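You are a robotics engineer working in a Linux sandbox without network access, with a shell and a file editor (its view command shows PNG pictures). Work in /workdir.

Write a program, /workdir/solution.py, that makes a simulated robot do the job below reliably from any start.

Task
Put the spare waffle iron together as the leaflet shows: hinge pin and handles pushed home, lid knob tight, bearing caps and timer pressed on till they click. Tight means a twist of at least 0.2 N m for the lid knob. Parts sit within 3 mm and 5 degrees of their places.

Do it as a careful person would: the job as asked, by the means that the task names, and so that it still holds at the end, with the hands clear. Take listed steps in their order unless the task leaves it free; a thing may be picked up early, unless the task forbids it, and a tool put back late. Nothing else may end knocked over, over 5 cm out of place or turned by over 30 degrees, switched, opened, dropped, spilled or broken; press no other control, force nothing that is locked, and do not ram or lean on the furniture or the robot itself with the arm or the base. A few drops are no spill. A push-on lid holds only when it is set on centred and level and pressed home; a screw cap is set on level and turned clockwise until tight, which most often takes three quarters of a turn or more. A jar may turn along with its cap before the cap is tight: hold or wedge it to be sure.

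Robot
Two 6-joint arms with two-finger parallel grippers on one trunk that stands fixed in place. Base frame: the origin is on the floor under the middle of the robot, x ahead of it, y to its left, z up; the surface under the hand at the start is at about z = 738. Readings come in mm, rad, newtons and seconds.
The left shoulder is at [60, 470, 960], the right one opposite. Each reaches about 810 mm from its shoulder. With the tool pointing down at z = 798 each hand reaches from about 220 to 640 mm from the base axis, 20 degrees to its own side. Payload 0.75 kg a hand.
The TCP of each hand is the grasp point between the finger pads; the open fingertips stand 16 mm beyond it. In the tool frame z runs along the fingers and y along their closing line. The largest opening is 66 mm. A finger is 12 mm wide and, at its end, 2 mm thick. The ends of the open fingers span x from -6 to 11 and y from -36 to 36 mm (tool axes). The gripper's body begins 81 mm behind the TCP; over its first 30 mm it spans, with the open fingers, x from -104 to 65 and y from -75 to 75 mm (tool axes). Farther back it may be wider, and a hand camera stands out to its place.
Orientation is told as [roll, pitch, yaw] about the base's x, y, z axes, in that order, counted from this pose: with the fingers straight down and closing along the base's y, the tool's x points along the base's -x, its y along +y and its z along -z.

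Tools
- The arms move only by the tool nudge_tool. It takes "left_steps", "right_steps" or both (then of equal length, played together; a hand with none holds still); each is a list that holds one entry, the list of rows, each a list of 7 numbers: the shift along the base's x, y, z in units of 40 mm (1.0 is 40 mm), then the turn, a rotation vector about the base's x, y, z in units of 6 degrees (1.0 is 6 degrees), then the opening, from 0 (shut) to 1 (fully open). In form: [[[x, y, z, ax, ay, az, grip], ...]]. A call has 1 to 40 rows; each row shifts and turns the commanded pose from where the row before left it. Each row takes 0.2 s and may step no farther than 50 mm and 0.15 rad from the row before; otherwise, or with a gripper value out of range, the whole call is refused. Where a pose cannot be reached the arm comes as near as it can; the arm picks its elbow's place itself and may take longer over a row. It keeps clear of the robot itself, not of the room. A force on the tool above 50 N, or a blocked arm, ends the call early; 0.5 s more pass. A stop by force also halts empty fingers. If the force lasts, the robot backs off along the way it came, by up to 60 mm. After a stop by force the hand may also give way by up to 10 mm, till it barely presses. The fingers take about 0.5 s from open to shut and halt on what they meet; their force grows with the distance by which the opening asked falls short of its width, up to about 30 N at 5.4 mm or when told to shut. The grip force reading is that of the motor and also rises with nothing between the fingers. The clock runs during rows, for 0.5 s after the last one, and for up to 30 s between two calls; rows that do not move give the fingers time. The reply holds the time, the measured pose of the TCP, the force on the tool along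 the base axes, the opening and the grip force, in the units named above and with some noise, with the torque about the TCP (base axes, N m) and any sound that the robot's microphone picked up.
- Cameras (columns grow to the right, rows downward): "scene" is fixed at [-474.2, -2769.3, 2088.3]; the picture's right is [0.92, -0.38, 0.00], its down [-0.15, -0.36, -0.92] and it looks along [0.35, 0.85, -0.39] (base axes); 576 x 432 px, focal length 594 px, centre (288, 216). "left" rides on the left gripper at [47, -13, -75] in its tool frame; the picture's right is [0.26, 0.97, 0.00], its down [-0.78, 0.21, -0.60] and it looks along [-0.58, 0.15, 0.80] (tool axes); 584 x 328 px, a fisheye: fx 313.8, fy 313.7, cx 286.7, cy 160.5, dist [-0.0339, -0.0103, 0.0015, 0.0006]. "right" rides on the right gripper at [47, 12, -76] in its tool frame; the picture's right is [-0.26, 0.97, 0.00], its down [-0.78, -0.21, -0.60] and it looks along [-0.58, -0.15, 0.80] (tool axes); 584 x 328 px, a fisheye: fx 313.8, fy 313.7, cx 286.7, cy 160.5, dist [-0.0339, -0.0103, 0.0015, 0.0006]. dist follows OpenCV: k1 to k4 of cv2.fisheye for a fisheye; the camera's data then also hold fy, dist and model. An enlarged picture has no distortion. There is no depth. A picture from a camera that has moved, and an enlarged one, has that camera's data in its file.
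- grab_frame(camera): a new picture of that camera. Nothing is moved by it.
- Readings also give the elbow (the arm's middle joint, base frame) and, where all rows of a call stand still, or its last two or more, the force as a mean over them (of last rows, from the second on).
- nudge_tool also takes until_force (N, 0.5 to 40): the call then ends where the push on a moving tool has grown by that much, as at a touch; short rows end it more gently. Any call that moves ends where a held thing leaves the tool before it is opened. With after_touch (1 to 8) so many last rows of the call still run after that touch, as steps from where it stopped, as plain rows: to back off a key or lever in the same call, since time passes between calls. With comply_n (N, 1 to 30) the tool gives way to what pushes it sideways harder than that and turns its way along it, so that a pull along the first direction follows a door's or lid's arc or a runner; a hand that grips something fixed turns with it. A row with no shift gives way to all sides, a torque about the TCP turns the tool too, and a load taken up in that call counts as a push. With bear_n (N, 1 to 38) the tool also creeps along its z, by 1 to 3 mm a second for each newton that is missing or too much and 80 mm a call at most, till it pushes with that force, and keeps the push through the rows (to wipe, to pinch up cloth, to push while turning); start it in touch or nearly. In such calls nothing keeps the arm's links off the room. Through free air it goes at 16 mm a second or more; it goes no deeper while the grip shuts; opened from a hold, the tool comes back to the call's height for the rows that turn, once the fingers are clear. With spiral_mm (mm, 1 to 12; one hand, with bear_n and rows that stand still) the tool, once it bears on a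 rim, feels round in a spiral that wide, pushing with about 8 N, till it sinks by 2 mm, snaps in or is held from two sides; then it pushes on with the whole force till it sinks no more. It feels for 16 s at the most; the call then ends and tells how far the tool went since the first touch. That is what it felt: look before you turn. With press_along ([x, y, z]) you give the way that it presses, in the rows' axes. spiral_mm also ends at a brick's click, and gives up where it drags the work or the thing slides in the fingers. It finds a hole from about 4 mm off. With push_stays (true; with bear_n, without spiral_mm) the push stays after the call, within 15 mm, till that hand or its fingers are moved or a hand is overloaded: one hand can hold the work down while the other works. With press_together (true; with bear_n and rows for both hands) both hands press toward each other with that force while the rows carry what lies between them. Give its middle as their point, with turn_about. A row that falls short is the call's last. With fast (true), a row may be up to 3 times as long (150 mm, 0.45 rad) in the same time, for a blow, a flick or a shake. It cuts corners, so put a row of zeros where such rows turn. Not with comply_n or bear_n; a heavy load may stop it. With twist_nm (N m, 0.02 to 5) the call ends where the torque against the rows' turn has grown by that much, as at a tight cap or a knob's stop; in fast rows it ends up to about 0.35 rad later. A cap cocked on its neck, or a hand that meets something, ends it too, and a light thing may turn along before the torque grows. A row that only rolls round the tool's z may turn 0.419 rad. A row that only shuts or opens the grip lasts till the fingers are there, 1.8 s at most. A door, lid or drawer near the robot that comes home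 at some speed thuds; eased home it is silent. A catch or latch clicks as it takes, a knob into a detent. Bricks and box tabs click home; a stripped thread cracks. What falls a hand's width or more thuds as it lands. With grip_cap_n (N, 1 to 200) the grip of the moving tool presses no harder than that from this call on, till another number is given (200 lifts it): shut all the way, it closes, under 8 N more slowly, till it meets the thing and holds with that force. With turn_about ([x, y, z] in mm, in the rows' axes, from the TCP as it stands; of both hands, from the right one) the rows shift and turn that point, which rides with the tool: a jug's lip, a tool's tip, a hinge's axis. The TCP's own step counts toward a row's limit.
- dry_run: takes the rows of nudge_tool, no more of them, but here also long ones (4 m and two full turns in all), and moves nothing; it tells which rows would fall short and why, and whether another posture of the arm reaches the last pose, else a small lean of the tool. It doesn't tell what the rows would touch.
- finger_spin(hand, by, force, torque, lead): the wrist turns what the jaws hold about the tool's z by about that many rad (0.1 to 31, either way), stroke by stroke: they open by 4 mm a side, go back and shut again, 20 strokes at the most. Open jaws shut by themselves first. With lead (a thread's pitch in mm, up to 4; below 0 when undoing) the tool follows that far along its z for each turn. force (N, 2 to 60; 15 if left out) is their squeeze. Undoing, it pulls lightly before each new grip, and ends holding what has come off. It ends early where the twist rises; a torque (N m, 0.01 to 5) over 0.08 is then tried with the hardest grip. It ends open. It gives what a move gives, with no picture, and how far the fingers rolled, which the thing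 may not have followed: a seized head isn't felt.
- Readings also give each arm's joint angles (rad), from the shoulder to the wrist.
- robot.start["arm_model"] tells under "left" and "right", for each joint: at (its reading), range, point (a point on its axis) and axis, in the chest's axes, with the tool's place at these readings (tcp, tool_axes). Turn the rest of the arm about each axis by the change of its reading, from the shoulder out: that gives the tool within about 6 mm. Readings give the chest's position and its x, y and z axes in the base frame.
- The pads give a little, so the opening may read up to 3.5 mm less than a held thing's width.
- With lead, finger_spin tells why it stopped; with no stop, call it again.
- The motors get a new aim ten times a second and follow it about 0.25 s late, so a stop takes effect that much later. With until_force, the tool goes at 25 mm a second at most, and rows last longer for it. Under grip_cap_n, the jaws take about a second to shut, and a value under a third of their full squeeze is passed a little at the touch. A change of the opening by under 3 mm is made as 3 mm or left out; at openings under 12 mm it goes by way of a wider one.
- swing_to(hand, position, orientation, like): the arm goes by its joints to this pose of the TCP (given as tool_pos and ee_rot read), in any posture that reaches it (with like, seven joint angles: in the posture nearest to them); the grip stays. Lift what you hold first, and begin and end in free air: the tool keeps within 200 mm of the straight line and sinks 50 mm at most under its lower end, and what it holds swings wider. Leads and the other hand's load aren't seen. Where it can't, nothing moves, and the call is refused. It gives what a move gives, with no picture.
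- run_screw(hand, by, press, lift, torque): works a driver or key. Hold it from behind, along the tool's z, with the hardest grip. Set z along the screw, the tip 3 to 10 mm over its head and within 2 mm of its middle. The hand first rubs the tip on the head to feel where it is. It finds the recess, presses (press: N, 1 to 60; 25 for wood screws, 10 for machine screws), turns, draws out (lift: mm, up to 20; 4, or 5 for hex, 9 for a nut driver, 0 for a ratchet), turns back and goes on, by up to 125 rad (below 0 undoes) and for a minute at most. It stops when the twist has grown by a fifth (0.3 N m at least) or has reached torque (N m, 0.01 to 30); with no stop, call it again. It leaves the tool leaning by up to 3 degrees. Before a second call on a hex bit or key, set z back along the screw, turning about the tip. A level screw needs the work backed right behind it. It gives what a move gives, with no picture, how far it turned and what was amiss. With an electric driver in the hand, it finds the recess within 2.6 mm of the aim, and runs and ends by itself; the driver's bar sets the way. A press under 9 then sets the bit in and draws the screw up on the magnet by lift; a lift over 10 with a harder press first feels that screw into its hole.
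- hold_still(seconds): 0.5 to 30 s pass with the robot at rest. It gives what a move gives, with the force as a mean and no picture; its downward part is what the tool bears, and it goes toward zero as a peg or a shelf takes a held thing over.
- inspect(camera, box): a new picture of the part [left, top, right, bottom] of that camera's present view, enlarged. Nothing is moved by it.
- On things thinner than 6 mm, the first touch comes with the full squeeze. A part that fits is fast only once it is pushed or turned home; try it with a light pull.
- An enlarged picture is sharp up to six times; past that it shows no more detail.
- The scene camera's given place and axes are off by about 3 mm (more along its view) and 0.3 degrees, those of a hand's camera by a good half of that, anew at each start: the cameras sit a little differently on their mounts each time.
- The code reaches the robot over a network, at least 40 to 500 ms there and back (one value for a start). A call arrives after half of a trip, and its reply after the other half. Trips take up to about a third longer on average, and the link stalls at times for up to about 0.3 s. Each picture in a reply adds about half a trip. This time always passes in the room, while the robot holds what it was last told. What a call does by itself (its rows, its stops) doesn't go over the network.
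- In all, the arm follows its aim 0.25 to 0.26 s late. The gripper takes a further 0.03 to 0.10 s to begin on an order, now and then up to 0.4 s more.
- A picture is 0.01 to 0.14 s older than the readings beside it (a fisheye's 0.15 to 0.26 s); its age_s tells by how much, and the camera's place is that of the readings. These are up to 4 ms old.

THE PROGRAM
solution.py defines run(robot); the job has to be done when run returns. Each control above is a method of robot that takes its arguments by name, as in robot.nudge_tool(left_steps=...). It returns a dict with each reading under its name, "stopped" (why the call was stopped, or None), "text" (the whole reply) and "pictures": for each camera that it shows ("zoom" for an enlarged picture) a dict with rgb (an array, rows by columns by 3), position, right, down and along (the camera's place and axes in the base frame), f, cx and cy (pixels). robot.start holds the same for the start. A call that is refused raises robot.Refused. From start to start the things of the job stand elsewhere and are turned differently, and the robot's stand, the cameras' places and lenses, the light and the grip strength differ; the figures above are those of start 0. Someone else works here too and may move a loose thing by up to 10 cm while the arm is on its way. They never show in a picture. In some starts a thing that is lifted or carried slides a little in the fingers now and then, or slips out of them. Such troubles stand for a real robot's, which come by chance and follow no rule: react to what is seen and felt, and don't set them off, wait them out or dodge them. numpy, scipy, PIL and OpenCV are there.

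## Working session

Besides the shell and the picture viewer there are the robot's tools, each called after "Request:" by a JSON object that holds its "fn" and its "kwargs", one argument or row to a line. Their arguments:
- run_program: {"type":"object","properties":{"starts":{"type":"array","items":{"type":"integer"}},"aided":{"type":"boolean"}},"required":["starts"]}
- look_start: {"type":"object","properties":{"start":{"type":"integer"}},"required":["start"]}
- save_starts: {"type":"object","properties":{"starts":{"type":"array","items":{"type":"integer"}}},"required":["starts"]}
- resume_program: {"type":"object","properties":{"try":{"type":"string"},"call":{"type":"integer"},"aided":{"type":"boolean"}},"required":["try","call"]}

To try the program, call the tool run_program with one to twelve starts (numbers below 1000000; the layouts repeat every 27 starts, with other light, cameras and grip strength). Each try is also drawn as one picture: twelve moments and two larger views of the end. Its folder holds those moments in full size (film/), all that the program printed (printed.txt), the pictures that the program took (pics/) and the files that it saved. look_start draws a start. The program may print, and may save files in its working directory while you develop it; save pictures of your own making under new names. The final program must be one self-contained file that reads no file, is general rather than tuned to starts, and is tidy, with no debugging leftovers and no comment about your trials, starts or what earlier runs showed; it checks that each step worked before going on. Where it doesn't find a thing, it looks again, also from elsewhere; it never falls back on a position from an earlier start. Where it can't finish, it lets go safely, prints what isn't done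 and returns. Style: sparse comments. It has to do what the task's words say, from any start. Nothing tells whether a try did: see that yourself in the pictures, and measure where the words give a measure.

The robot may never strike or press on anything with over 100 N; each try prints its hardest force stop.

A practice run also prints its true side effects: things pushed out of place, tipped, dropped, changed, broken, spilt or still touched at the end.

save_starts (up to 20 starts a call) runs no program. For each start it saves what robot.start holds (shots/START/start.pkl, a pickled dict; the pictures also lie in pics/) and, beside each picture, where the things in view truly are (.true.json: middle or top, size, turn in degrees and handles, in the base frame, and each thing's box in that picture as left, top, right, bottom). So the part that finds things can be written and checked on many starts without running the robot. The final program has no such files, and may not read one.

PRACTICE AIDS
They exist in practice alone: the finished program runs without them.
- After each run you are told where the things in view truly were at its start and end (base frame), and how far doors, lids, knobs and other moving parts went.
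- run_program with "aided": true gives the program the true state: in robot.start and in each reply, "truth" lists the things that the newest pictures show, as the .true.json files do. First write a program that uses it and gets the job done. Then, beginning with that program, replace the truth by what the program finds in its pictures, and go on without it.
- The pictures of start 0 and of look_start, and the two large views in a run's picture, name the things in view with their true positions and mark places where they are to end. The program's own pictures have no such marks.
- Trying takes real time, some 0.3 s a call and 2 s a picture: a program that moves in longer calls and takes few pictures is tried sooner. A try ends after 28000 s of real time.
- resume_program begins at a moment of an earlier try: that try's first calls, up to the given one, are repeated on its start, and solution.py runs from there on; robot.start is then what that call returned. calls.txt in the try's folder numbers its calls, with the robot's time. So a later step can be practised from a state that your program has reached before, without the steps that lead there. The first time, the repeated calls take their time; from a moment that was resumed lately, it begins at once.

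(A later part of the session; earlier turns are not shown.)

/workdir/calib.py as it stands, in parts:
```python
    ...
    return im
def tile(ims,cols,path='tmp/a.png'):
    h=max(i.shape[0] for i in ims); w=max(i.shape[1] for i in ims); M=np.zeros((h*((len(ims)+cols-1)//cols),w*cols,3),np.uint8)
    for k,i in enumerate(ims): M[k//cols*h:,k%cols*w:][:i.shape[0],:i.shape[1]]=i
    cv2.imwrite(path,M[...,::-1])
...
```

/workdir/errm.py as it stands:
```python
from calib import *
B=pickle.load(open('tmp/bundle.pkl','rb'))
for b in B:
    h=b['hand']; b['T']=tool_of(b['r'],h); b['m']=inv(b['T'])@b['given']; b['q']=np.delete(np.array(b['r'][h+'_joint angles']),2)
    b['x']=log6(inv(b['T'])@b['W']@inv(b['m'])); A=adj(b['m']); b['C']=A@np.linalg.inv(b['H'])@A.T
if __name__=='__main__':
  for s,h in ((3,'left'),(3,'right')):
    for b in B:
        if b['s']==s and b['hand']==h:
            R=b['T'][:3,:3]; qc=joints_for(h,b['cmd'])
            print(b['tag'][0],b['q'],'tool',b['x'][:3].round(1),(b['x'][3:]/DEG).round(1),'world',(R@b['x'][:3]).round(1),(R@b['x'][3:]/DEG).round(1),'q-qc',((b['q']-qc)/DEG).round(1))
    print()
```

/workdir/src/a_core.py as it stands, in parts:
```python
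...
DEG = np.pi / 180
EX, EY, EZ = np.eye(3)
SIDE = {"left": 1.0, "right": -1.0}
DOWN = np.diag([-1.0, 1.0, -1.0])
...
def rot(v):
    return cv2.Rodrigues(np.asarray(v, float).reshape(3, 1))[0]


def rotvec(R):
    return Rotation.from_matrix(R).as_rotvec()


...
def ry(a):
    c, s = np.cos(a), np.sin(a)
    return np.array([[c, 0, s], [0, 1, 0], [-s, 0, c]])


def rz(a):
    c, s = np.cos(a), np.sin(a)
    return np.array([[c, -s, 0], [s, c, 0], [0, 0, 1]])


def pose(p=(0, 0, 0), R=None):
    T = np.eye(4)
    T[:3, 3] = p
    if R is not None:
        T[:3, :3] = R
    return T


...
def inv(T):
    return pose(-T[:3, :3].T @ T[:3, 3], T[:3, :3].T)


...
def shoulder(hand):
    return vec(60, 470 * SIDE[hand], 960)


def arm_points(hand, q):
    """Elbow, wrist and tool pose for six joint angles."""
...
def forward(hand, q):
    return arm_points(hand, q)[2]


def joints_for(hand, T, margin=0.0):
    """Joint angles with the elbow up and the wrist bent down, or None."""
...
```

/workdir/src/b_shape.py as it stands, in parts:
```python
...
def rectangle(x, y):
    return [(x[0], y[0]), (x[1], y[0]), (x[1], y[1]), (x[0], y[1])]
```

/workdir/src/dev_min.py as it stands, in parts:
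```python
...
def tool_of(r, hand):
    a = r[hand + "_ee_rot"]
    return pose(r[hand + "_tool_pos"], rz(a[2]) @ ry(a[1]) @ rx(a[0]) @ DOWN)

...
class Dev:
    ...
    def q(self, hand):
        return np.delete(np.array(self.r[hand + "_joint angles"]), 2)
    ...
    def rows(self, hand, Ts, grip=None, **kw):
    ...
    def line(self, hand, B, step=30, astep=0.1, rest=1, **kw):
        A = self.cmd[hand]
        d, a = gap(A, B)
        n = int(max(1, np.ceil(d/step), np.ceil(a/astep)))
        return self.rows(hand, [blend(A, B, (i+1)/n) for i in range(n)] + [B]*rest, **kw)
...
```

```bash
cd /workdir; cat > errm2.py <<'E'
from errm import *
def frames(h,q):
    s=SIDE[h]; e,w,T=arm_points(h,q); b=rz(-s*q[0]); R2=b@ry(q[1]); R3=b@ry(q[1]+q[2]); R4=R3@rz(-s*q[3]); R5=R4@ry(q[4]); S=shoulder(h)
    ax=[-s*EZ,b[:,1],b[:,1],-s*R3[:,2],R4[:,1],-s*R5[:,2]]; pt=[S,S,e,w,w,w]
    return ax,pt,T,e,w,[np.eye(3),b,R2,R3,R4,R5]
def feats(h,q,groups):
    ax,pt,T,e,w,Rs=frames(h,q); R=T[:3,:3]; p=T[:3,3]; S=shoulder(h)
    tw=lambda a,o: np.r_[R.T@np.cross(a,p-o),R.T@a]
    J=[tw(a,o) for a,o in zip(ax,pt)]; F=[]
    masses=[(1,(S+e)/2,0.8),(2,e+0.4*(w-e),0.5),(3,w,0.4),(5,w+0.45*(p-w)+20*R[:,0],0.8)]
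    tau=[sum(m*9.81*np.cross(c-pt[j],-EZ)@ax[j]/1000 for k,c,m in masses if k>=j) for j in range(6)]
    for j in range(6):
        if 'off' in groups: F.append(('off%d'%j,J[j]*DEG,3))
        if 'gain' in groups: F.append(('gain%d'%j,J[j]*DEG*(q[j]-[.5,.3,1.5,0,1.2,0][j]),1))
        if 'sin' in groups: F+=[('sin%d'%j,J[j]*DEG*np.sin(q[j]),.5),('cos%d'%j,J[j]*DEG*np.cos(q[j]),.5)]
        if 'flex' in groups and j>0: F.append(('flex%d'%j,J[j]*DEG*tau[j],[0,.3,.5,1,1,1][j]))
        if 'sign' in groups and j>0: F.append(('sign%d'%j,J[j]*DEG*np.tanh(tau[j]/.05),.3))
        if 'tilt' in groups: F+=[('tilt%d%s'%(j,'xyz'[k]),tw(Rs[j][:,k],pt[j])*DEG,.3) for k in range(3)]
        if 'len' in groups: F+=[('len%d%s'%(j,'xyz'[k]),np.r_[R.T@Rs[j][:,k],0,0,0],1.5) for k in range(3)]
    if 'base' in groups: F+=[('base%s'%'xyz'[k],np.r_[R.T[:,k],0,0,0],5) for k in range(3)]+[('baser%s'%'xyz'[k],tw(np.eye(3)[k],S)*DEG,1) for k in range(3)]
    if 'tool' in groups: F+=[('tool%d'%k,np.eye(6)[k]*(1 if k<3 else DEG),3 if k<3 else 1.) for k in range(6)]
    return F
def fit(bs,groups,show=False):
    Fs=[feats(b['hand'],b['q'],groups) for b in bs]; names=[f[0] for f in Fs[0]]; sd=np.array([f[2] for f in Fs[0]])
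    Js=[np.array([f[1] for f in F]).T for F in Fs]; Ls=[np.linalg.cholesky(np.linalg.inv(b['C']*2+np.diag(np.r_[[.2]*3,[.05*DEG]*3]**2))).T for b in bs]
    w=np.ones(len(bs))
    for _ in range(15):
        H=np.diag(1/sd**2)+sum(u*(l@J).T@(l@J) for u,l,J in zip(w,Ls,Js)); x=np.linalg.solve(H,sum(u*(l@J).T@l@b['x'] for u,l,J,b in zip(w,Ls,Js,bs)))
        r=np.array([b['x']-J@x for J,b in zip(Js,bs)]); c=np.array([np.sum((l@e)**2) for l,e in zip(Ls,r)]); w=1/(1+c/max(12,2*np.median(c)))
    if show: print('   ',' '.join('%s=%.2f'%(n,v) for n,v,s in zip(names,x,np.sqrt(np.diag(np.linalg.inv(H)))) if abs(v)>1.5*s))
    return np.median(c),np.median(np.abs(r),0)*1.48*np.r_[1,1,1,[1/DEG]*3]
if __name__=='__main__':
  for groups in (['off','tool'],['off','tool','base'],['off','tool','base','flex'],['off','tool','base','gain'],['off','tool','base','len'],['off','tool','base','tilt'],['off','tool','base','sign'],['off','tool','base','flex','gain','len','tilt','sin','sign']):
    print(groups)
    for s in (3,7,12):
        for h in SIDE:
            bs=[b for b in B if b['s']==s and b['hand']==h]; c,r=fit(bs,groups,len(groups)==2 or groups[-1]=='flex'); print('  ',s,h,len(bs),'%.1f'%c,r)
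E
python errm2.py
```

```text
['off', 'tool']
    off0=1.50 off2=-0.21 off3=-3.90 off4=-0.06 tool0=-0.53 tool1=-0.82 tool2=0.70 tool4=0.06
   3 left 49 7.4 [0.77 0.77 0.66 0.14 0.19 0.07]
    off0=0.73 off1=-0.25 off2=0.38 off3=-1.11 off4=-1.24 tool0=4.48 tool1=0.42 tool2=-3.46 tool3=-0.06 tool4=-0.30
   3 right 49 37.4 [1.23 2.78 1.84 0.49 0.2  0.13]
    off0=0.12 off1=-0.71 off2=0.67 off3=0.35 off4=-1.10 off5=-4.98 tool0=2.34 tool1=0.56 tool2=1.89 tool3=0.18 tool4=0.09
   7 left 49 33.5 [1.26 1.49 1.29 0.32 0.15 0.11]
    off0=-1.25 off1=-0.24 off2=0.12 off3=3.24 off5=-1.97 tool0=-0.42 tool1=0.36 tool2=-1.57 tool3=0.11 tool4=-0.17
   7 right 49 9.6 [0.59 0.94 0.63 0.16 0.17 0.07]
    off0=2.19 off1=-0.39 off2=0.79 off3=-4.09 off4=-2.82 off5=4.73 tool0=-1.21 tool1=2.63 tool2=0.45 tool3=-0.21 tool4=-0.05
   12 left 49 89.8 [3.52 1.56 1.62 0.32 0.45 0.17]
    off0=0.86 off1=-0.07 off2=-0.19 off3=-2.01 off4=0.23 off5=-1.61 tool0=0.87 tool1=0.25 tool2=-3.49 tool3=-0.14 tool4=-0.15
   12 right 49 7.5 [0.96 1.34 0.55 0.17 0.16 0.06]
['off', 'tool', 'base']
   3 left 49 3.6 [0.49 0.76 0.5  0.14 0.14 0.09]
   3 right 49 4.1 [0.41 0.98 0.4  0.15 0.12 0.1 ]
   7 left 49 3.7 [0.24 0.63 0.36 0.13 0.05 0.09]
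   7 right 49 4.4 [0.41 0.63 0.42 0.09 0.13 0.05]
   12 left 49 9.7 [0.7  1.07 0.97 0.22 0.15 0.07]
   12 right 49 3.6 [0.39 0.83 0.53 0.15 0.11 0.07]
['off', 'tool', 'base', 'flex']
    off1=0.31 flex1=-0.02 off2=-0.47 off3=-3.95 basex=-2.85 basey=-2.42 basez=-1.84 baserx=0.11 basery=0.17 tool0=-0.22 tool2=-1.23
   3 left 49 3.5 [0.44 0.82 0.49 0.14 0.11 0.09]
    off1=0.23 off3=-0.87 off4=-1.51 flex4=-0.16 basex=-5.37 basey=0.97 baserx=-0.25 basery=-0.33 tool0=3.69 tool1=-0.39 tool2=-3.91 tool3=-0.13 tool4=-0.22
   3 right 49 4.0 [0.36 1.   0.37 0.17 0.11 0.09]
    off1=0.56 flex1=-0.01 off3=0.32 flex3=0.26 off4=-1.07 flex4=0.28 off5=-5.16 basex=-6.11 basey=1.28 baserx=-0.24 basery=-0.36 tool0=1.60 tool1=1.15 tool2=2.21 tool3=0.19 tool4=0.22
   7 left 49 3.1 [0.26 0.55 0.33 0.11 0.05 0.06]
    flex2=-0.08 off3=3.45 off5=-1.90 flex5=1.05 basex=-1.11 basey=-2.42 baserx=-0.09 basery=-0.36 tool0=-1.01 tool1=0.53 tool2=-1.49 tool3=0.09 tool4=-0.11
   7 right 49 4.3 [0.45 0.61 0.44 0.09 0.15 0.06]
    off1=0.77 flex1=-0.02 flex2=-0.12 off3=-3.86 flex3=0.53 off4=-3.09 flex4=0.47 off5=3.87 basex=-11.54 basey=-1.35 basez=3.91 baserx=0.12 basery=-0.23 tool0=-0.62 tool1=3.74 tool2=4.22 tool3=-0.08 tool4=0.07
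   12 left 49 5.8 [0.52 0.92 0.85 0.17 0.16 0.08]
    off1=-0.29 flex1=-0.02 off3=-2.04 off4=0.26 off5=-1.81 basex=-0.90 basey=1.96 baserx=-0.26 basery=0.37 tool0=1.08 tool2=-4.32 tool3=-0.19 tool4=-0.19
   12 right 49 3.0 [0.37 0.87 0.46 0.17 0.1  0.06]
['off', 'tool', 'base', 'gain']
   3 left 49 3.2 [0.41 0.81 0.46 0.14 0.11 0.07]
   3 right 49 3.9 [0.45 0.97 0.42 0.16 0.1  0.08]
   7 left 49 2.4 [0.21 0.49 0.33 0.12 0.04 0.05]
   7 right 49 3.7 [0.36 0.64 0.5  0.11 0.11 0.06]
   12 left 49 5.9 [0.57 0.83 0.79 0.17 0.16 0.09]
   12 right 49 3.1 [0.38 0.89 0.52 0.16 0.09 0.05]
['off', 'tool', 'base', 'len']
   3 left 49 2.8 [0.41 0.79 0.43 0.13 0.11 0.08]
   3 right 49 4.1 [0.46 0.88 0.45 0.14 0.1  0.09]
   7 left 49 2.9 [0.22 0.59 0.36 0.13 0.05 0.08]
   7 right 49 2.8 [0.33 0.66 0.63 0.1  0.13 0.06]
   12 left 49 8.5 [0.7  0.78 0.57 0.19 0.15 0.08]
   12 right 49 3.3 [0.39 0.78 0.46 0.14 0.11 0.06]
['off', 'tool', 'base', 'tilt']
   3 left 49 3.2 [0.39 0.82 0.53 0.14 0.12 0.09]
   3 right 49 3.8 [0.34 0.76 0.42 0.13 0.09 0.07]
   7 left 49 3.2 [0.21 0.62 0.35 0.14 0.05 0.07]
   7 right 49 4.4 [0.45 0.62 0.4  0.1  0.12 0.06]
   12 left 49 6.3 [0.5  1.11 0.9  0.17 0.08 0.08]
   12 right 49 2.9 [0.38 0.74 0.51 0.14 0.08 0.04]
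['off', 'tool', 'base', 'sign']
   3 left 49 3.5 [0.5  0.77 0.51 0.14 0.14 0.08]
   3 right 49 4.0 [0.4  1.01 0.39 0.15 0.1  0.09]
   7 left 49 3.5 [0.26 0.63 0.34 0.12 0.05 0.06]
   7 right 49 4.5 [0.43 0.64 0.4  0.09 0.14 0.06]
   12 left 49 7.7 [0.54 1.08 0.97 0.24 0.17 0.07]
   12 right 49 3.6 [0.42 0.83 0.5  0.16 0.1  0.06]
['off', 'tool', 'base', 'flex', 'gain', 'len', 'tilt', 'sin', 'sign']
   3 left 49 1.8 [0.5  0.73 0.38 0.13 0.12 0.06]
   3 right 49 2.7 [0.3  0.62 0.39 0.11 0.07 0.06]
   7 left 49 1.7 [0.19 0.41 0.34 0.11 0.05 0.04]
   7 right 49 2.4 [0.33 0.6  0.43 0.11 0.12 0.05]
   12 left 49 4.0 [0.41 0.68 0.41 0.17 0.1  0.07]
   12 right 49 2.2 [0.35 0.72 0.38 0.14 0.09 0.04]
```

```bash
cd /workdir; cat > tmp/v.py <<'E'
import sys; sys.path.insert(0,'.')
from errm import *
for s,h in ((3,'left'),(7,'right')):
    for b in [b for b in B if b['s']==s and b['hand']==h][:30]:
        c=b['cmd']; print(b['tag'][0],c[:3,3].round(),(b['T'][:3,3]-c[:3,3]).round(1),(rotvec(b['T'][:3,:3]@c[:3,:3].T)/DEG).round(1),'F',b['r'][h+'_mean force'],b['r'][h+'_moment'])
for s in (3,7,12):
  for h in SIDE:
    E=np.array([np.r_[b['T'][:3,3]-b['cmd'][:3,3],rotvec(b['T'][:3,:3]@b['cmd'][:3,:3].T)/DEG] for b in B if b['s']==s and b['hand']==h]); print(s,h,E.mean(0),E.std(0))
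E
python tmp/v.py
```

```text
s [350.  33. 999.] [-0.1 -0.6  0.1] [-0.1  0.   0. ] F [4.83, -7.11, 3.44] [0.28, 0.14, 0.04]
p [314.   5. 995.] [-2.3  4.   1.5] [0.  0.3 0.2] F [-6.21, 9.88, -1.69] [0.28, 0.1, -0.09]
p [358. 329. 927.] [-1.6 -2.5  3.7] [-0.6  0.2 -0.1] F [8.92, -2.81, -0.21] [0.04, 0.23, -0.15]
p [506. 436. 990.] [-1.1 -2.2  4.1] [-1.1  1.9  0.5] F [-15.78, 2.0, -4.74] [-0.14, -0.32, -0.02]
p [310. -24. 937.] [ 0.6  1.2 -9.3] [1.1 0.1 0.3] F [7.86, -13.52, -1.46] [0.3, 0.18, -0.03]
s [310. -24. 925.] [ 0.8  2.2 -2.7] [ 0.5 -0.2  0.6] F [5.25, -9.13, 0.77] [0.24, 0.11, -0.08]
s [310. -24. 937.] [ -1.    4.7 -13.6] [1.4 0.3 0.5] F [0.46, -0.82, -7.29] [-0.31, -0.13, 0.09]
s [310. -12. 937.] [-1.2  0.9 -7.1] [1.  0.1 0.3] F [7.44, -12.96, -1.5] [0.3, 0.11, -0.07]
s [310. -24. 937.] [0.5 4.4 2.5] [ 0.1 -0.5  0.6] F [-5.98, 10.71, -1.41] [-0.3, -0.15, 0.09]
p [ 366.  447. 1015.] [ 0.9 -3.7  8. ] [-1.5  0.7 -0.6] F [8.8, -0.96, 1.59] [-0.1, -0.29, 0.01]
p [ 490.  341. 1027.] [-3.4  1.2  2.4] [0.  2.9 0.3] F [-9.15, 3.68, -2.69] [0.04, 0.33, 0.07]
p [303. 241. 985.] [ 1.3 -0.4  4.1] [ 0.5 -0.5  0.3] F [7.9, -6.26, 0.6] [-0.07, -0.04, -0.05]
p [ 394.  322. 1011.] [-2.8 -0.2  3.6] [-0.4  1.8 -0.2] F [-8.64, 2.95, -4.41] [-0.2, -0.26, 0.06]
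s [394. 322. 999.] [-0.2 -1.3  8.4] [-0.7  1.5 -0.3] F [1.01, -0.7, 4.95] [0.2, 0.27, -0.06]
s [ 394.  322. 1011.] [-1.8 -0.9  2.6] [-0.3  2.2 -0.4] F [-5.5, 1.61, -4.86] [-0.11, -0.28, 0.0]
s [ 394.  334. 1011.] [ 2.4 -2.2  3.3] [-0.4  2.2 -0.2] F [10.32, -4.13, 0.87] [-0.05, -0.32, 0.04]
s [ 394.  322. 1011.] [-1.3  0.4  3.6] [-0.5  2.3 -0.1] F [-6.09, 2.56, -2.87] [-0.02, 0.08, 0.03]
p [546. 279. 947.] [-3.9 -0.2  2.2] [-0.7  2.  -0.8] F [-12.1, 3.63, -0.92] [0.16, 0.21, -0.09]
p [532. 256. 920.] [-0.9  1.1  2.6] [ 0.6 -0.3  0.3] F [-17.53, 6.44, -2.71] [-0.14, -0.29, 0.06]
p [ 406.   98. 1024.] [ 1.5 -1.8 -6.5] [0.3 0.9 0.1] F [13.22, -13.69, 3.9] [0.11, 0.15, 0.03]
p [499. 215. 927.] [-1.6  0.2  5.7] [-1.   1.1 -0. ] F [2.23, -1.52, 4.32] [0.15, 0.28, 0.14]
s [499. 215. 915.] [-0.6 -0.6  7. ] [-1.   1.  -0.4] F [2.18, -1.3, 4.47] [0.14, 0.27, 0.1]
s [499. 215. 927.] [-2.5  1.5 -2.5] [-0.4  1.7 -0.3] F [-7.37, 5.53, -3.18] [-0.17, -0.28, -0.07]
s [499. 227. 927.] [-1.3 -1.4 -6.8] [-0.   2.2 -0.3] F [13.75, -10.41, -0.5] [0.27, 0.19, 0.09]
s [499. 215. 927.] [-0.9  2.5  0.6] [-0.6  1.5 -0.3] F [-6.73, 5.31, -1.59] [-0.14, -0.22, -0.04]
p [546. 220. 924.] [-0.6 -0.7  2.3] [-0.7  1.4  0.2] F [-20.47, 11.9, -4.07] [-0.08, -0.29, -0.05]
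p [318. -31. 963.] [-1.9  1.  -9.5] [ 0.8  0.5 -0.5] F [6.76, -12.07, -1.04] [0.15, 0.05, -0.06]
p [ 439.  180. 1019.] [ 1.4  0.1 -8.4] [ 0.1  1.6 -0.2] F [2.16, -1.82, -5.11] [-0.16, -0.17, 0.01]
p [ 445.  210. 1038.] [-0.2 -0.   2. ] [ 0.7 -0.7  0.1] F [-10.09, 5.26, -4.89] [-0.1, -0.32, 0.07]
s [ 445.  210. 1026.] [ 0.6 -0.4  5.7] [ 0.5 -0.8  0.3] F [3.17, -1.85, 4.72] [0.26, 0.26, -0.06]
s [ 309. -171. 1050.] [-0.1 -0.1  0. ] [-0.   0.1 -0. ] F [-1.22, -1.56, -0.72] [-0.02, -0.1, -0.06]
p [ 572. -386. 1004.] [-0.7 -1.4 -1.2] [ 0.1  0.1 -0.3] F [-19.21, -1.7, -5.95] [-0.04, -0.29, -0.1]
p [501. -18. 925.] [-1.3 -1.5 -0.9] [-0.8  1.6  0.4] F [1.02, 0.81, 3.58] [-0.14, 0.23, 0.02]
p [ 420. -117. 1016.] [  0.8  -0.2 -13.6] [-1.   1.6  0.4] F [0.3, 0.0, -5.51] [0.24, -0.12, 0.08]
p [ 456. -204. 1021.] [ 0.2 -0.3 -8.4] [-0.7  2.4 -0.2] F [-5.21, -2.59, -5.38] [0.06, -0.3, -0.07]
s [ 456. -204. 1009.] [ 0.6  0.2 -8.2] [-0.7  2.5 -0.1] F [15.83, 8.76, 3.94] [-0.17, 0.19, 0.04]
s [ 456. -204. 1021.] [ 0.2 -0.2 -8.5] [-0.6  2.3  0.1] F [-4.84, -2.82, -5.04] [0.03, -0.31, -0.04]
s [ 456. -192. 1021.] [ 0.6 -1.9 -0.5] [-0.2  1.5 -0.1] F [-14.77, -9.03, -6.13] [0.07, -0.28, -0.04]
s [ 456. -204. 1021.] [  1.2   2.3 -10.6] [-0.6  2.7 -0.1] F [19.0, 11.12, 4.77] [-0.13, 0.29, 0.05]
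p [ 308. -258.  936.] [-0.  -2.6 -0.5] [0.  0.8 0.5] F [7.45, 4.66, 0.19] [-0.21, 0.23, 0.09]
p [476. -91. 999.] [ 0.3 -1.9 -2.4] [ 0.   1.2 -0.3] F [-15.51, -12.12, -5.81] [0.24, -0.19, -0.05]
p [ 335. -370.  945.] [-1.2  1.5  0.7] [0.5 0.9 0.3] F [9.05, 4.23, 0.2] [-0.07, 0.31, -0.03]
p [ 343. -310.  926.] [-0.8 -1.8  0.4] [0.2 1.5 0.1] F [7.86, 4.17, -0.16] [-0.13, 0.2, 0.04]
s [ 343. -310.  914.] [-0.9 -0.5  5.4] [0.6 0.8 0.3] F [0.88, -0.22, 5.01] [-0.13, 0.28, -0.03]
s [ 343. -310.  926.] [-4.  -2.2 -3.8] [0.  1.8 0.2] F [1.46, 0.39, -6.23] [0.11, -0.19, -0.01]
s [ 343. -298.  926.] [-3.1 -2.6  0.8] [0.4 1.2 0.2] F [-4.88, -4.23, -1.61] [0.17, -0.16, -0.01]
s [ 343. -310.  926.] [-1.6  0.4  0. ] [0.2 1.3 0.8] F [7.19, 5.29, -1.13] [-0.07, 0.03, 0.02]
p [ 557. -235.  933.] [-4.   0.5 -2.4] [-0.3  2.   0. ] F [-11.59, -5.59, -1.65] [0.22, -0.24, -0.05]
p [420. -65. 957.] [-1.4 -0.9 -2.8] [-0.4 -0.   0.3] F [-6.9, -9.11, -1.9] [0.19, -0.05, 0.05]
p [ 557. -113.  922.] [-1.9 -1.  -3. ] [-0.3  1.6  0.5] F [-9.12, -5.9, 0.72] [-0.18, 0.07, 0.05]
p [ 301. -356. 1015.] [0.8 1.5 2.4] [-0.4 -0.1 -0. ] F [6.92, 3.6, 1.42] [0.25, -0.13, 0.06]
s [ 301. -356. 1003.] [-0.5  0.6  4.2] [-0.3 -0.2 -0. ] F [2.36, 1.47, 3.52] [-0.09, 0.29, -0.07]
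s [ 301. -356. 1015.] [-1.8 -1.1 -2.3] [-0.9  0.3 -0.2] F [1.5, 0.27, -5.57] [0.11, -0.25, 0.05]
s [ 301. -344. 1015.] [-2.2 -1.7  0.8] [-0.5 -0.  -0.2] F [-4.0, -4.12, -4.67] [0.21, -0.17, 0.04]
s [ 301. -356. 1015.] [0.3 1.7 2.8] [-0.6 -0.2 -0. ] F [5.64, 4.77, 1.9] [-0.03, -0.08, 0.01]
p [ 364. -360. 1012.] [-3.6  0.3  0.9] [0.2 1.5 0.1] F [-7.04, -2.8, -3.22] [0.12, -0.07, -0.03]
p [ 360. -302.  920.] [-0.8 -1.3  5.7] [0.3 0.8 0. ] F [1.01, -0.09, 4.52] [-0.19, 0.26, 0.07]
p [ 599. -204.  940.] [-2.5  1.5 -3.2] [-0.2  2.2  0. ] F [-20.41, -8.57, -4.06] [0.2, -0.22, -0.06]
p [ 475. -226.  977.] [  0.8   0.  -10.5] [-0.1  1.3  0.4] F [14.95, 8.47, 1.39] [-0.01, 0.16, 0.01]
s [ 475. -226.  965.] [ 0.  -0.6 -7.8] [0.  1.  0.3] F [12.48, 6.97, 1.81] [-0.05, 0.29, 0.02]
3 left [-0.82 -0.05 -0.45  0.21  0.89  0.01] [1.49 1.78 5.28 0.77 1.06 0.34]
3 right [-1.59 -1.2  -5.1  -0.31  0.8   0.04] [1.28 1.4  5.01 0.71 0.52 0.24]
7 left [-1.56 -0.24 -2.64  0.23  1.13 -0.2 ] [1.25 1.37 5.32 0.65 1.05 0.3 ]
7 right [-1.14 -0.38 -3.16 -0.29  1.08  0.08] [1.36 1.36 4.9  0.46 0.88 0.24]
12 left [-1.27  0.49 -1.29  0.22  1.24 -0.1 ] [1.48 1.8  5.2  0.54 1.07 0.36]
12 right [-0.12 -0.21 -3.42 -0.09  0.78 -0.06] [1.34 1.57 4.89 0.57 0.69 0.25]
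```

```bash
cd /workdir; cat > tmp/v.py <<'E'
import sys; sys.path.insert(0,'.')
from errm2 import *
import matplotlib; matplotlib.use('Agg'); import matplotlib.pyplot as plt
fig,ax=plt.subplots(4,6,figsize=(20,12))
for row,(s,h) in enumerate(((3,'left'),(3,'right'),(7,'left'),(7,'right'))):
    D=[]
    for b in [b for b in B if b['s']==s and b['hand']==h]:
        q=joints_for(h,b['T']); qc=joints_for(h,b['cmd']); a,pt,T,e,w,Rs=frames(h,q); F=np.array(b['r'][h+'_mean force']); M=np.array(b['r'][h+'_moment'])
        tau=[np.cross(a[j],T[:3,3]-pt[j])@F/1000+a[j]@M for j in range(6)]
        D.append(np.r_[(q-qc)/DEG,tau,q])
    D=np.array(D)
    for j in range(6): ax[row,j].scatter(D[:,j],D[:,6+j],c=D[:,17],cmap='jet'); ax[row,j].grid(); ax[row,j].set_title(f'{s}{h} j{j}')
plt.tight_layout(); plt.savefig('tmp/a.png',dpi=80)
E
rm -f tmp/a.png; python tmp/v.py
```

```text
Traceback (most recent call last):
  File "/workdir/tmp/v.py", line 3, in <module>
    import matplotlib; matplotlib.use('Agg'); import matplotlib.pyplot as plt
    ^^^^^^^^^^^^^^^^^
ModuleNotFoundError: No module named 'matplotlib'
```

View /workdir/tmp/a.png

```text
The path /workdir/tmp/a.png does not exist. Please provide a valid path.
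```

```bash
cd /workdir; cat > plot.py <<'E'
import numpy as np,cv2
def panel(x,y,c=None,title='',w=290,h=250,line=False):
    im=np.full((h,w,3),255,np.uint8); x=np.asarray(x,float); Y=np.asarray(y,float).reshape(len(x),-1)
    x0,x1,y0,y1=x.min(),x.max()+1e-9,Y.min(),Y.max()+1e-9
    px=lambda a,b:(int(10+(a-x0)/(x1-x0)*(w-20)),int(h-22-(b-y0)/(y1-y0)*(h-46)))
    cv2.line(im,px(x0,0),px(x1,0),(200,200,200)); cv2.line(im,px(0,y0),px(0,y1),(200,200,200))
    for k,y in enumerate(Y.T):
        base=[(0,0,255),(0,160,0),(255,0,0),(0,0,0),(255,0,255),(0,180,180)][k%6]
        col=[base]*len(x) if c is None else cv2.applyColorMap((255*(c-np.min(c))/(np.ptp(c)+1e-9)).astype(np.uint8),cv2.COLORMAP_JET).reshape(-1,3).tolist()
        if line: cv2.polylines(im,[np.array([px(a,b) for a,b in zip(x,y)])],False,base,1,cv2.LINE_AA)
        for a,b,o in zip(x,y,col): cv2.circle(im,px(a,b),2 if line else 3,o,-1)
    cv2.putText(im,'%s y %.2f..%.2f'%(title,y0,y1),(3,12),0,.42,(0,0,0)); cv2.putText(im,'x %.2f..%.2f'%(x0,x1),(3,h-5),0,.42,(0,0,0)); cv2.rectangle(im,(0,0),(w,h),(0,0,0)); return im
def save(ps,cols,path='tmp/a.png'):
    ps=ps+[ps[0]*0]*(-len(ps)%cols); cv2.imwrite(path,np.vstack([np.hstack(ps[i:i+cols]) for i in range(0,len(ps),cols)]))
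E
cat > tmp/v.py <<'E'
import sys; sys.path.insert(0,'.')
from errm2 import *
from plot import *
ps=[]
for row,(s,h) in enumerate(((3,'left'),(3,'right'),(7,'left'),(7,'right'))):
    D=[]
    for b in [b for b in B if b['s']==s and b['hand']==h]:
        q=joints_for(h,b['T']); qc=joints_for(h,b['cmd']); a,pt,T,e,w,Rs=frames(h,q); F=np.array(b['r'][h+'_mean force']); M=np.array(b['r'][h+'_moment'])
        tau=[np.cross(a[j],T[:3,3]-pt[j])@F/1000+a[j]@M for j in range(6)]
        D.append(np.r_[(q-qc)/DEG,tau,q])
    D=np.array(D)
    ps+=[panel(D[:,j],D[:,6+j],D[:,17],f'{s}{h[0]} j{j}') for j in range(6)]
save(ps,6)
E
rm -f tmp/a.png; python tmp/v.py
```

```text
(no output)
```

View /workdir/tmp/a.png

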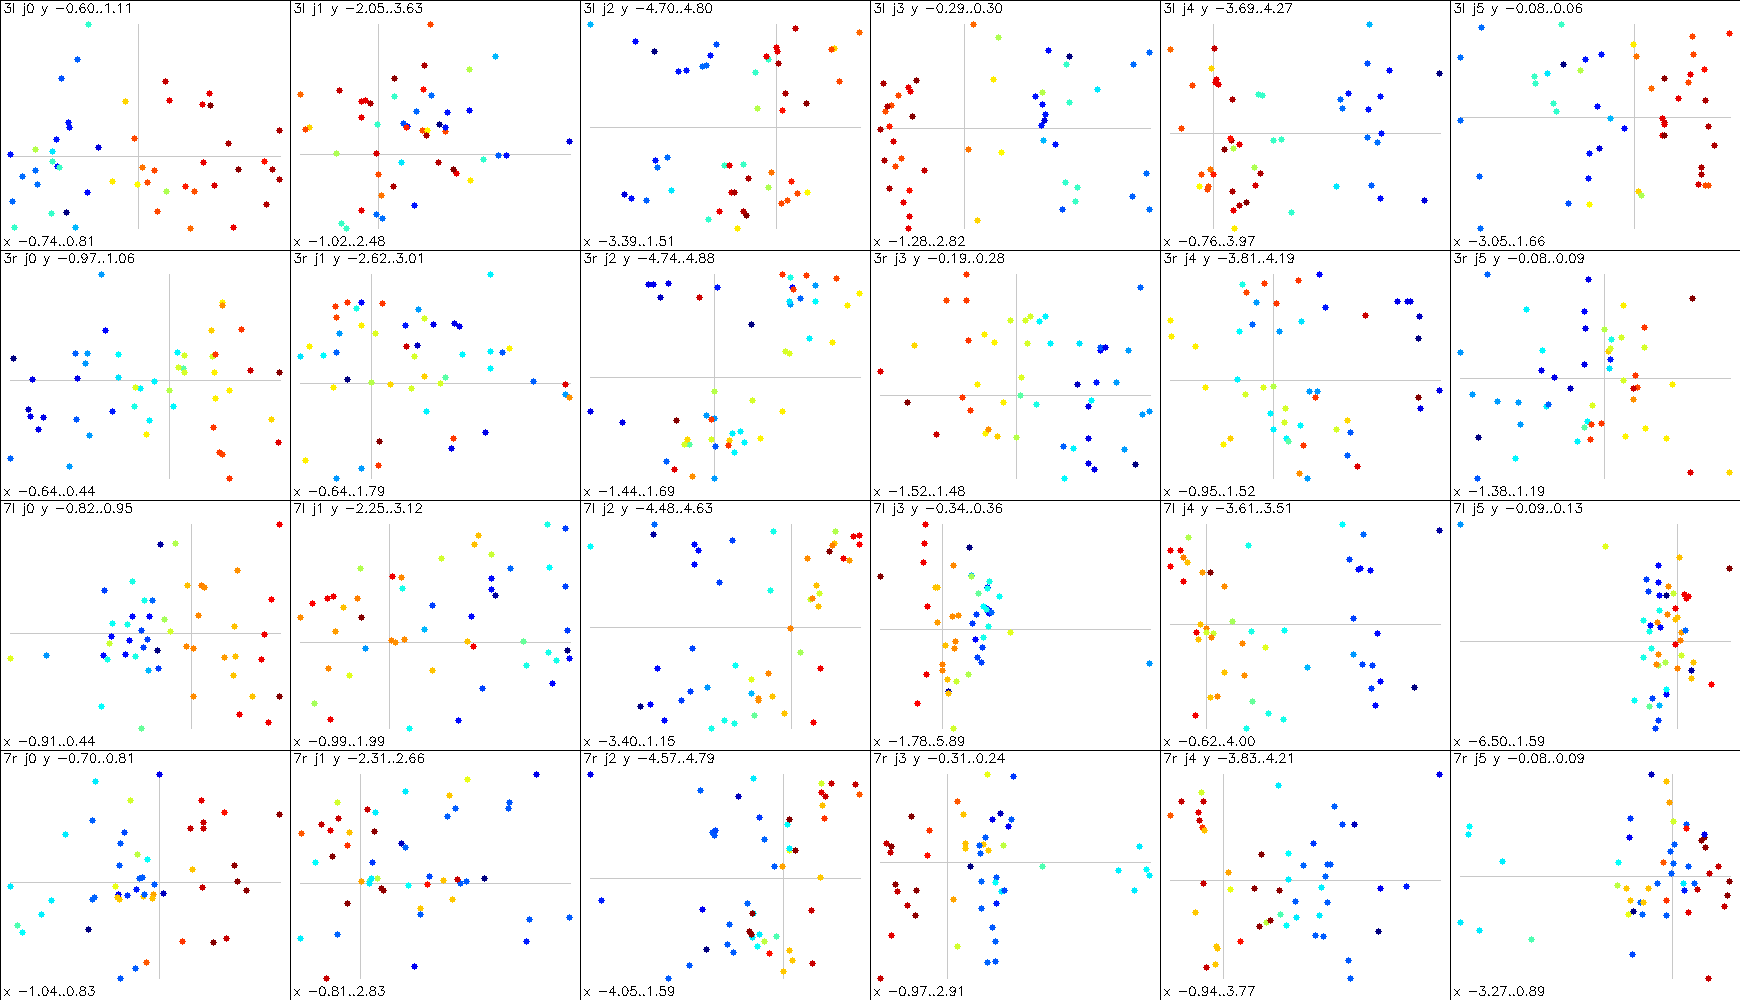

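```bash
cd /workdir; cat > tmp/v.py <<'E'
import sys; sys.path.insert(0,'.')
from errm2 import *
from plot import *
ps=[]
for row,(s,h) in enumerate(((3,'left'),(3,'right'),(7,'left'),(7,'right'))):
    D=[]; bs=[b for b in B if b['s']==s and b['hand']==h]; c0=bs[0]['cmd']; print(bs[0]['tag'],c0[:3,3],bs[0]['r'][h+'_ee_rot'])
    def data(x):
      D=[]
      for b in bs:
        q=joints_for(h,b['T']); qc=joints_for(h,pose(b['cmd'][:3,3]+x[:3],b['cmd'][:3,:3]@c0[:3,:3].T@rot(x[3:])@DOWN)); a,pt,T,e,w,Rs=frames(h,q); F=np.array(b['r'][h+'_mean force']); M=np.array(b['r'][h+'_moment'])
        if qc is None: continue
        tau=[np.cross(a[j],T[:3,3]-pt[j])@F/1000+a[j]@M for j in range(6)]
        D.append(np.r_[(q-qc)/DEG,tau,q])
      return np.array(D)
    D=data(np.zeros(6))
    ps+=[panel(D[:,j],D[:,6+j],D[:,17],f'{s}{h[0]} j{j}') for j in range(6)]
save(ps,6)
E
rm -f tmp/a.png; python tmp/v.py
```

```text
start [350.2  33.  999. ] [0.012, 0.01, -0.005]
start [ 373.  -389.1 1121.2] [-0.002, 0.014, 0.004]
start [331.2 122.2 989.5] [0.014, 0.007, -0.004]
start [ 309.1 -170.9 1050.3] [-0.012, 0.009, 0.003]
```

View /workdir/tmp/a.png

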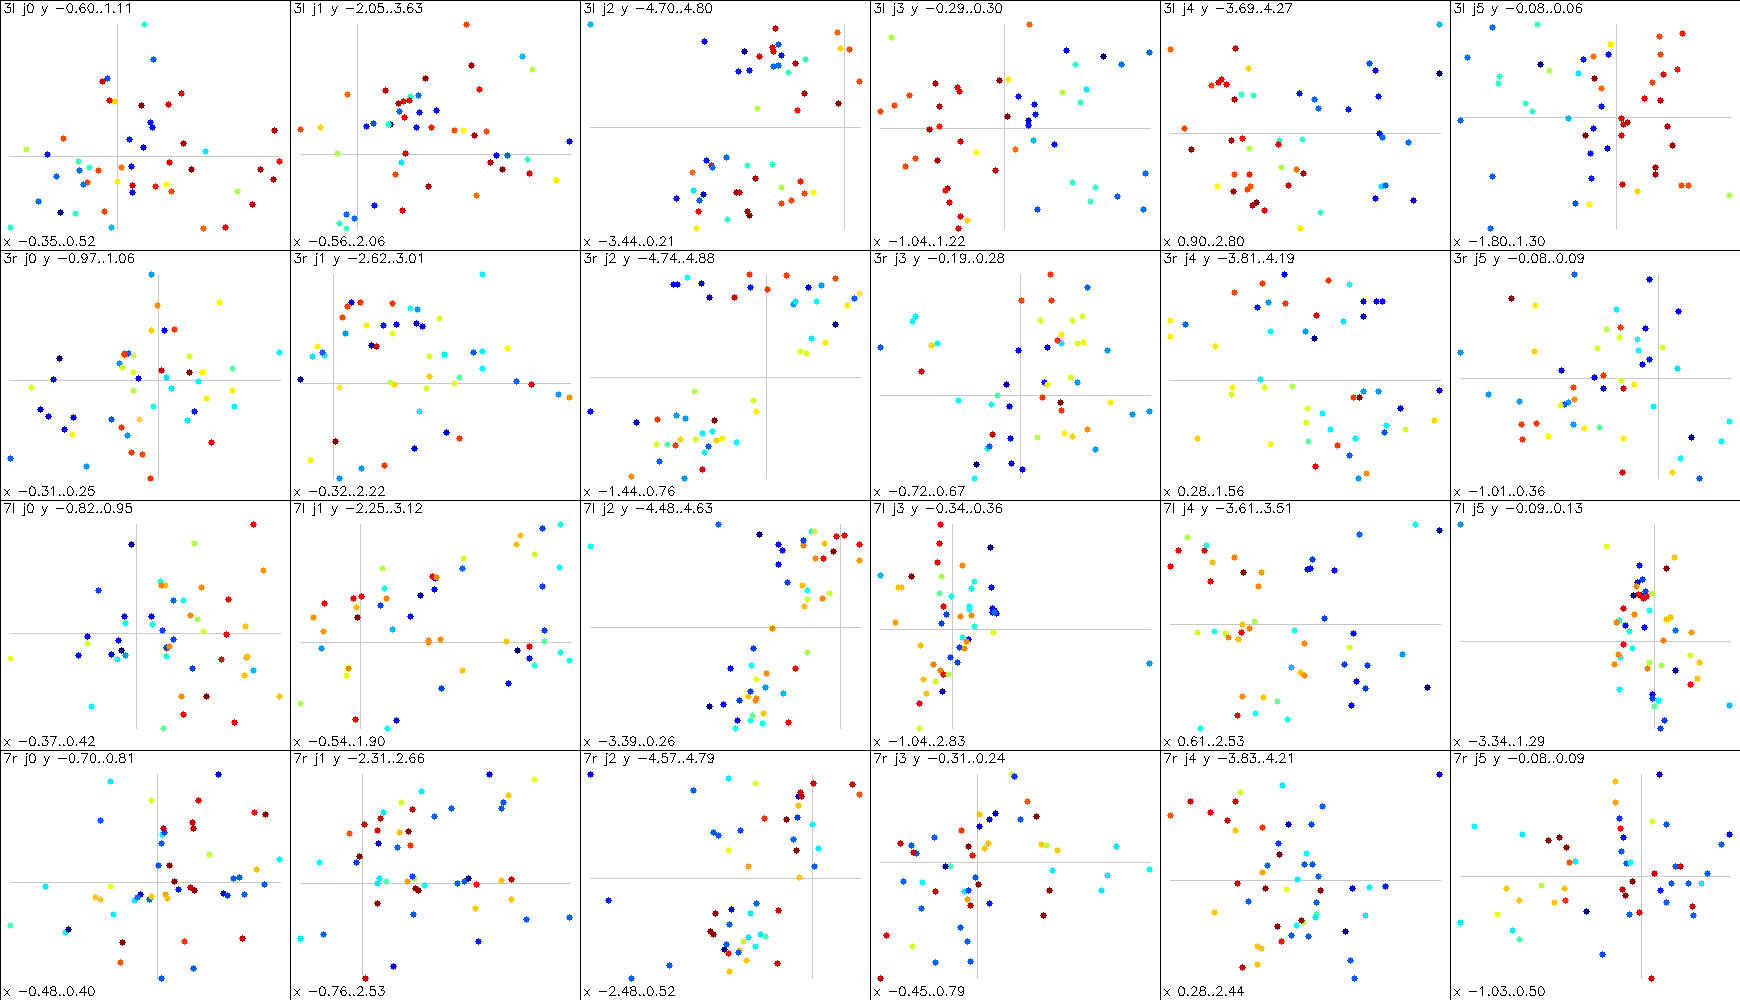

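```bash
cd /workdir; cat > exp6.py <<'E'

def run(robot):
    d = Dev(robot); LOG = []; out = open("out.txt", "w")
    h = "right"
    def note(tag, r):
        LOG.append(dict(tag=tag, cmd=d.cmd[h].copy(), r={k:v for k,v in r.items() if k not in ("pictures","truth")}))
    print(robot.dry_run(right_steps=[[[0,0,0,0,0,0,1]]]), file=out)
    print(robot.dry_run(right_steps=[[[20,0,0,0,0,0,1]]]), file=out)
    for p, pitch in (((470,-260,880), 0.0), ((560,-80,900), -0.5)):
        r = robot.swing_to(hand=h, position=list(p), orientation=[0, pitch, 0.3]); d.r = r
        print(r["text"], file=out)
        d.cmd[h] = pose(p, rz(0.3) @ ry(pitch) @ DOWN); note("swing", r)
        for k in range(3): note("hold", robot.hold_still(seconds=2))
        note("zero", d.rows(h, [d.cmd[h]]))
        q0 = joints_for(h, d.cmd[h])
        for j in range(6):
            st = (0.1, 0.3, 0.3, 0.2, 0.2, 0.2)[j]
            for k in list(range(1,7)) + list(range(5,-7,-1)) + list(range(-5,7)) + [0]:
                note("j%d" % j, d.rows(h, [forward(h, q0 + np.eye(6)[j]*k*st*DEG)]))
    pickle.dump(LOG, open("log.pkl", "wb"))
E
cat src/a_core.py src/dev_min.py exp6.py > solution.py
```

```text
(no output)
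```

Request:
{"fn": "run_program", "kwargs": {
  "starts": [3,7]
}}

```text
start 3: the program ran to its end; ended at 301 s after 384 calls; force stops 0; side effects: none; picture: runs/010_start3/film.png
truly, at the start (base frame, mm): waffle iron frame middle [618.0, -188.0, 800.0], turned -90.0 degrees; drip pan middle [723.0, -656.0, 764.0], turned -155.0 degrees; bearing block middle [316.0, -112.0, 768.0], turned -37.0 degrees; bearing block middle [393.0, -385.0, 768.0], turned 3.0 degrees; iron housing middle [408.0, 216.0, 773.0], turned -91.0 degrees; eared waffle grid middle [636.0, 101.0, 761.0], turned -90.0 degrees; bossed waffle grid middle [674.0, 314.0, 777.0], turned 77.0 degrees; iron lid middle [388.0, -639.0, 771.0], turned -92.0 degrees; hinge pin middle [348.0, -264.0, 758.0], turned -71.0 degrees; iron handle middle [473.0, -294.0, 758.0], turned -78.0 degrees; iron handle middle [650.0, -466.0, 758.0], turned -37.0 degrees; bearing cap middle [447.0, -36.0, 766.0], turned -110.0 degrees; bearing cap middle [318.0, -356.0, 766.0], turned -24.0 degrees; lid knob middle [384.0, -97.0, 759.0], turned 172.0 degrees; clip-on timer middle [446.0, -193.0, 758.0], turned -122.0 degrees
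truly, at the end (base frame, mm): waffle iron frame middle [618.0, -188.0, 800.0], turned -90.0 degrees; drip pan middle [723.0, -656.0, 764.0], turned -155.0 degrees; bearing block middle [316.0, -112.0, 768.0], turned -37.0 degrees; bearing block middle [393.0, -385.0, 768.0], turned 3.0 degrees; iron housing middle [408.0, 216.0, 773.0], turned -91.0 degrees; eared waffle grid middle [636.0, 101.0, 761.0], turned -90.0 degrees; bossed waffle grid middle [674.0, 314.0, 777.0], turned 77.0 degrees; iron lid middle [388.0, -639.0, 771.0], turned -92.0 degrees; hinge pin middle [348.0, -264.0, 758.0], turned -71.0 degrees; iron handle middle [473.0, -294.0, 758.0], turned -78.0 degrees; iron handle middle [650.0, -466.0, 758.0], turned -37.0 degrees; bearing cap middle [447.0, -36.0, 766.0], turned -110.0 degrees; bearing cap middle [318.0, -356.0, 766.0], turned -24.0 degrees; lid knob middle [384.0, -97.0, 759.0], turned 172.0 degrees; clip-on timer middle [446.0, -193.0, 758.0], turned -122.0 degrees; leaflet middle [857.0, -243.0, 881.0], turned -92.0 degrees

start 7: the program ran to its end; ended at 432 s after 384 calls; force stops 0; side effects: none; picture: runs/010_start7/film.png
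truly, at the start (base frame, mm): waffle iron frame middle [626.0, -63.0, 789.0], turned -88.0 degrees; drip pan middle [749.0, -523.0, 753.0], turned 115.0 degrees; bearing block middle [473.0, 48.0, 757.0], turned 44.0 degrees; bearing block middle [476.0, -40.0, 757.0], turned -113.0 degrees; iron housing middle [381.0, 319.0, 761.0], turned -92.0 degrees; eared waffle grid middle [633.0, 212.0, 749.0], turned -89.0 degrees; bossed waffle grid middle [725.0, 408.0, 766.0], turned 0.0 degrees; iron lid middle [421.0, -496.0, 760.0], turned -90.0 degrees; hinge pin middle [323.0, -167.0, 747.0], turned -9.0 degrees; iron handle middle [411.0, -219.0, 747.0], turned 132.0 degrees; iron handle middle [581.0, -342.0, 747.0], turned -41.0 degrees; bearing cap middle [345.0, 5.0, 755.0], turned -80.0 degrees; bearing cap middle [374.0, -58.0, 755.0], turned 144.0 degrees; lid knob middle [281.0, 52.0, 747.0], turned -7.0 degrees; clip-on timer middle [434.0, -140.0, 747.0], turned -72.0 degrees
truly, at the end (base frame, mm): waffle iron frame middle [626.0, -63.0, 789.0], turned -88.0 degrees; drip pan middle [749.0, -523.0, 753.0], turned 115.0 degrees; bearing block middle [473.0, 48.0, 757.0], turned 44.0 degrees; bearing block middle [476.0, -40.0, 757.0], turned -113.0 degrees; iron housing middle [381.0, 319.0, 761.0], turned -92.0 degrees; eared waffle grid middle [633.0, 212.0, 749.0], turned -89.0 degrees; bossed waffle grid middle [725.0, 408.0, 766.0], turned 0.0 degrees; iron lid middle [421.0, -496.0, 760.0], turned -90.0 degrees; hinge pin middle [323.0, -167.0, 747.0], turned -9.0 degrees; iron handle middle [411.0, -219.0, 747.0], turned 132.0 degrees; iron handle middle [581.0, -342.0, 747.0], turned -41.0 degrees; bearing cap middle [345.0, 5.0, 755.0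], turned -80.0 degrees; bearing cap middle [374.0, -58.0, 755.0], turned 144.0 degrees; lid knob middle [281.0, 52.0, 747.0], turned -7.0 degrees; clip-on timer middle [434.0, -140.0, 747.0], turned -72.0 degrees; leaflet middle [856.0, -121.0, 870.0], turned -88.0 degrees
```

```bash
cd /workdir; cut -c1-900 runs/010_start3/out.txt | head -14; cat > tmp/v.py <<'E'
import sys; sys.path.insert(0,'.')
from calib import *
from plot import *
ps=[]; h='right'
for s in (3,7):
  L=pickle.load(open(f'runs/010_start{s}/log.pkl','rb')); n=len(L)//2
  for LL in (L[:n],L[n:]):
    for e in LL: e['q']=joints_for(h,tool_of(e['r'],h)); e['qc']=joints_for(h,e['cmd'])
    for e in LL[:5]: print(e['tag'],(e['q']-e['qc'])/DEG,tool_of(e['r'],h)[:3,3]-e['cmd'][:3,3],e['r'][h+'_contact_force'])
    for j in range(6):
        E=[e for e in LL if e['tag']=='j%d'%j]; q0=LL[0]['qc']
        ps.append(panel([(e['qc'][j]-q0[j])/DEG for e in E],[(e['q']-q0)/DEG for e in E],None,f'{s} j{j}',line=True))
save(ps,6)
E
rm -f tmp/a.png; python tmp/v.py
```

```text
{'stopped': None, 'text': 'every row is in reach', 'every row is in reach': '', 'pictures': {}}
{'stopped': None, 'text': 'right hand would fall short: row 1 (row 1: joint 5 at its end (1 is at the shoulder); short by 635.0 mm and 0.0 rad; no clear posture reaches the last pose from here)', 'right hand would fall short': 'row 1 (row 1: joint 5 at its end (1 is at the shoulder); short by 635.0 mm and 0.0 rad; no clear posture reaches the last pose from here)', 'pictures': {}}
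time: 1.6
left_tool_pos: [350.1, 32.3, 999.1]
left_ee_rot: [0.012, 0.01, -0.005]
left_contact_force: [6.4, -10.5, 4.6]
left_moment: [0.33, 0.13, 0.01]
left_gripper_width: 66.0
left_grasp_force: 0.1
left_joint angles: [0.984, 0.66, 0.0, 0.784, 0.002, 1.714, 0.979]
left_elbow: [188.0, 278.0, 1161.0]
right_tool_pos: [468.2, -260.1, 877.6]
right_ee_rot: [-0.002, 0.009, 0.299]
right_contact_force: [0.0, 0.1, 3.4]
swing [ 0.1   0.22  0.13 -0.02  0.18  0.17] [-1.8 -0.1 -2.4] [0.0, 0.1, 3.4]
hold [ 0.08  0.29  0.12 -0.02  0.12  0.15] [-1.6 -0.2 -2.9] [-0.5, 0.5, 4.6]
hold [ 0.08  0.29  0.12 -0.02  0.12  0.15] [-1.6 -0.2 -2.9] [0.5, -0.2, 2.9]
hold [ 0.08  0.27  0.15 -0.02  0.1   0.15] [-1.7 -0.2 -2.9] [0.7, 1.4, 4.0]
zero [ 0.08  0.27  0.15 -0.02  0.1   0.15] [-1.7 -0.2 -2.9] [1.1, 0.4, 4.4]
swing [ 0.15  0.33  0.92  0.6   0.39 -0.45] [ -6.1  -1.3 -10.6] [-12.2, -9.9, 0.2]
hold [ 0.08  0.5   0.65  0.49  0.48 -0.46] [ -4.9  -1.7 -10.8] [-12.8, -10.7, 0.6]
hold [ 0.08  0.5   0.65  0.49  0.48 -0.46] [ -4.9  -1.7 -10.8] [-12.3, -10.6, 0.8]
hold [ 0.08  0.5   0.65  0.49  0.48 -0.46] [ -4.9  -1.7 -10.8] [-12.0, -10.8, 1.4]
zero [ 0.08  0.5   0.65  0.49  0.48 -0.46] [ -4.9  -1.7 -10.8] [-12.6, -10.4, 0.8]
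swing [-0.2   0.38 -0.15 -0.05  0.48  0.39] [-0.4 -2.2 -2.3] [0.8, 1.1, 3.8]
hold [-0.07  0.44  0.08 -0.17  0.21  0.4 ] [-1.1 -1.8 -3.9] [2.4, 0.6, 3.5]
hold [-0.07  0.45  0.09 -0.17  0.19  0.4 ] [-1.1 -1.8 -4. ] [3.6, 1.0, 3.7]
hold [-0.07  0.45  0.09 -0.17  0.19  0.4 ] [-1.1 -1.8 -4. ] [2.5, 1.3, 3.4]
zero [-0.07  0.45  0.09 -0.17  0.19  0.4 ] [-1.1 -1.8 -4. ] [3.3, 1.5, 4.0]
swing [ 0.16  0.24  1.36  0.4  -0.03 -0.14] [ -6.3  -1.7 -11.9] [-11.3, -10.3, 1.2]
hold [ 0.1   0.37  0.89  0.39  0.02 -0.16] [ -4.5  -1.2 -10.2] [-13.6, -10.6, 0.2]
hold [ 0.1   0.37  0.89  0.39  0.02 -0.16] [ -4.5  -1.2 -10.2] [-12.9, -11.3, -0.1]
hold [ 0.1   0.37  0.89  0.39  0.02 -0.16] [ -4.5  -1.2 -10.2] [-12.8, -11.2, 0.0]
zero [ 0.1   0.37  0.89  0.39  0.02 -0.16] [ -4.5  -1.2 -10.2] [-12.1, -10.7, -0.1]
```

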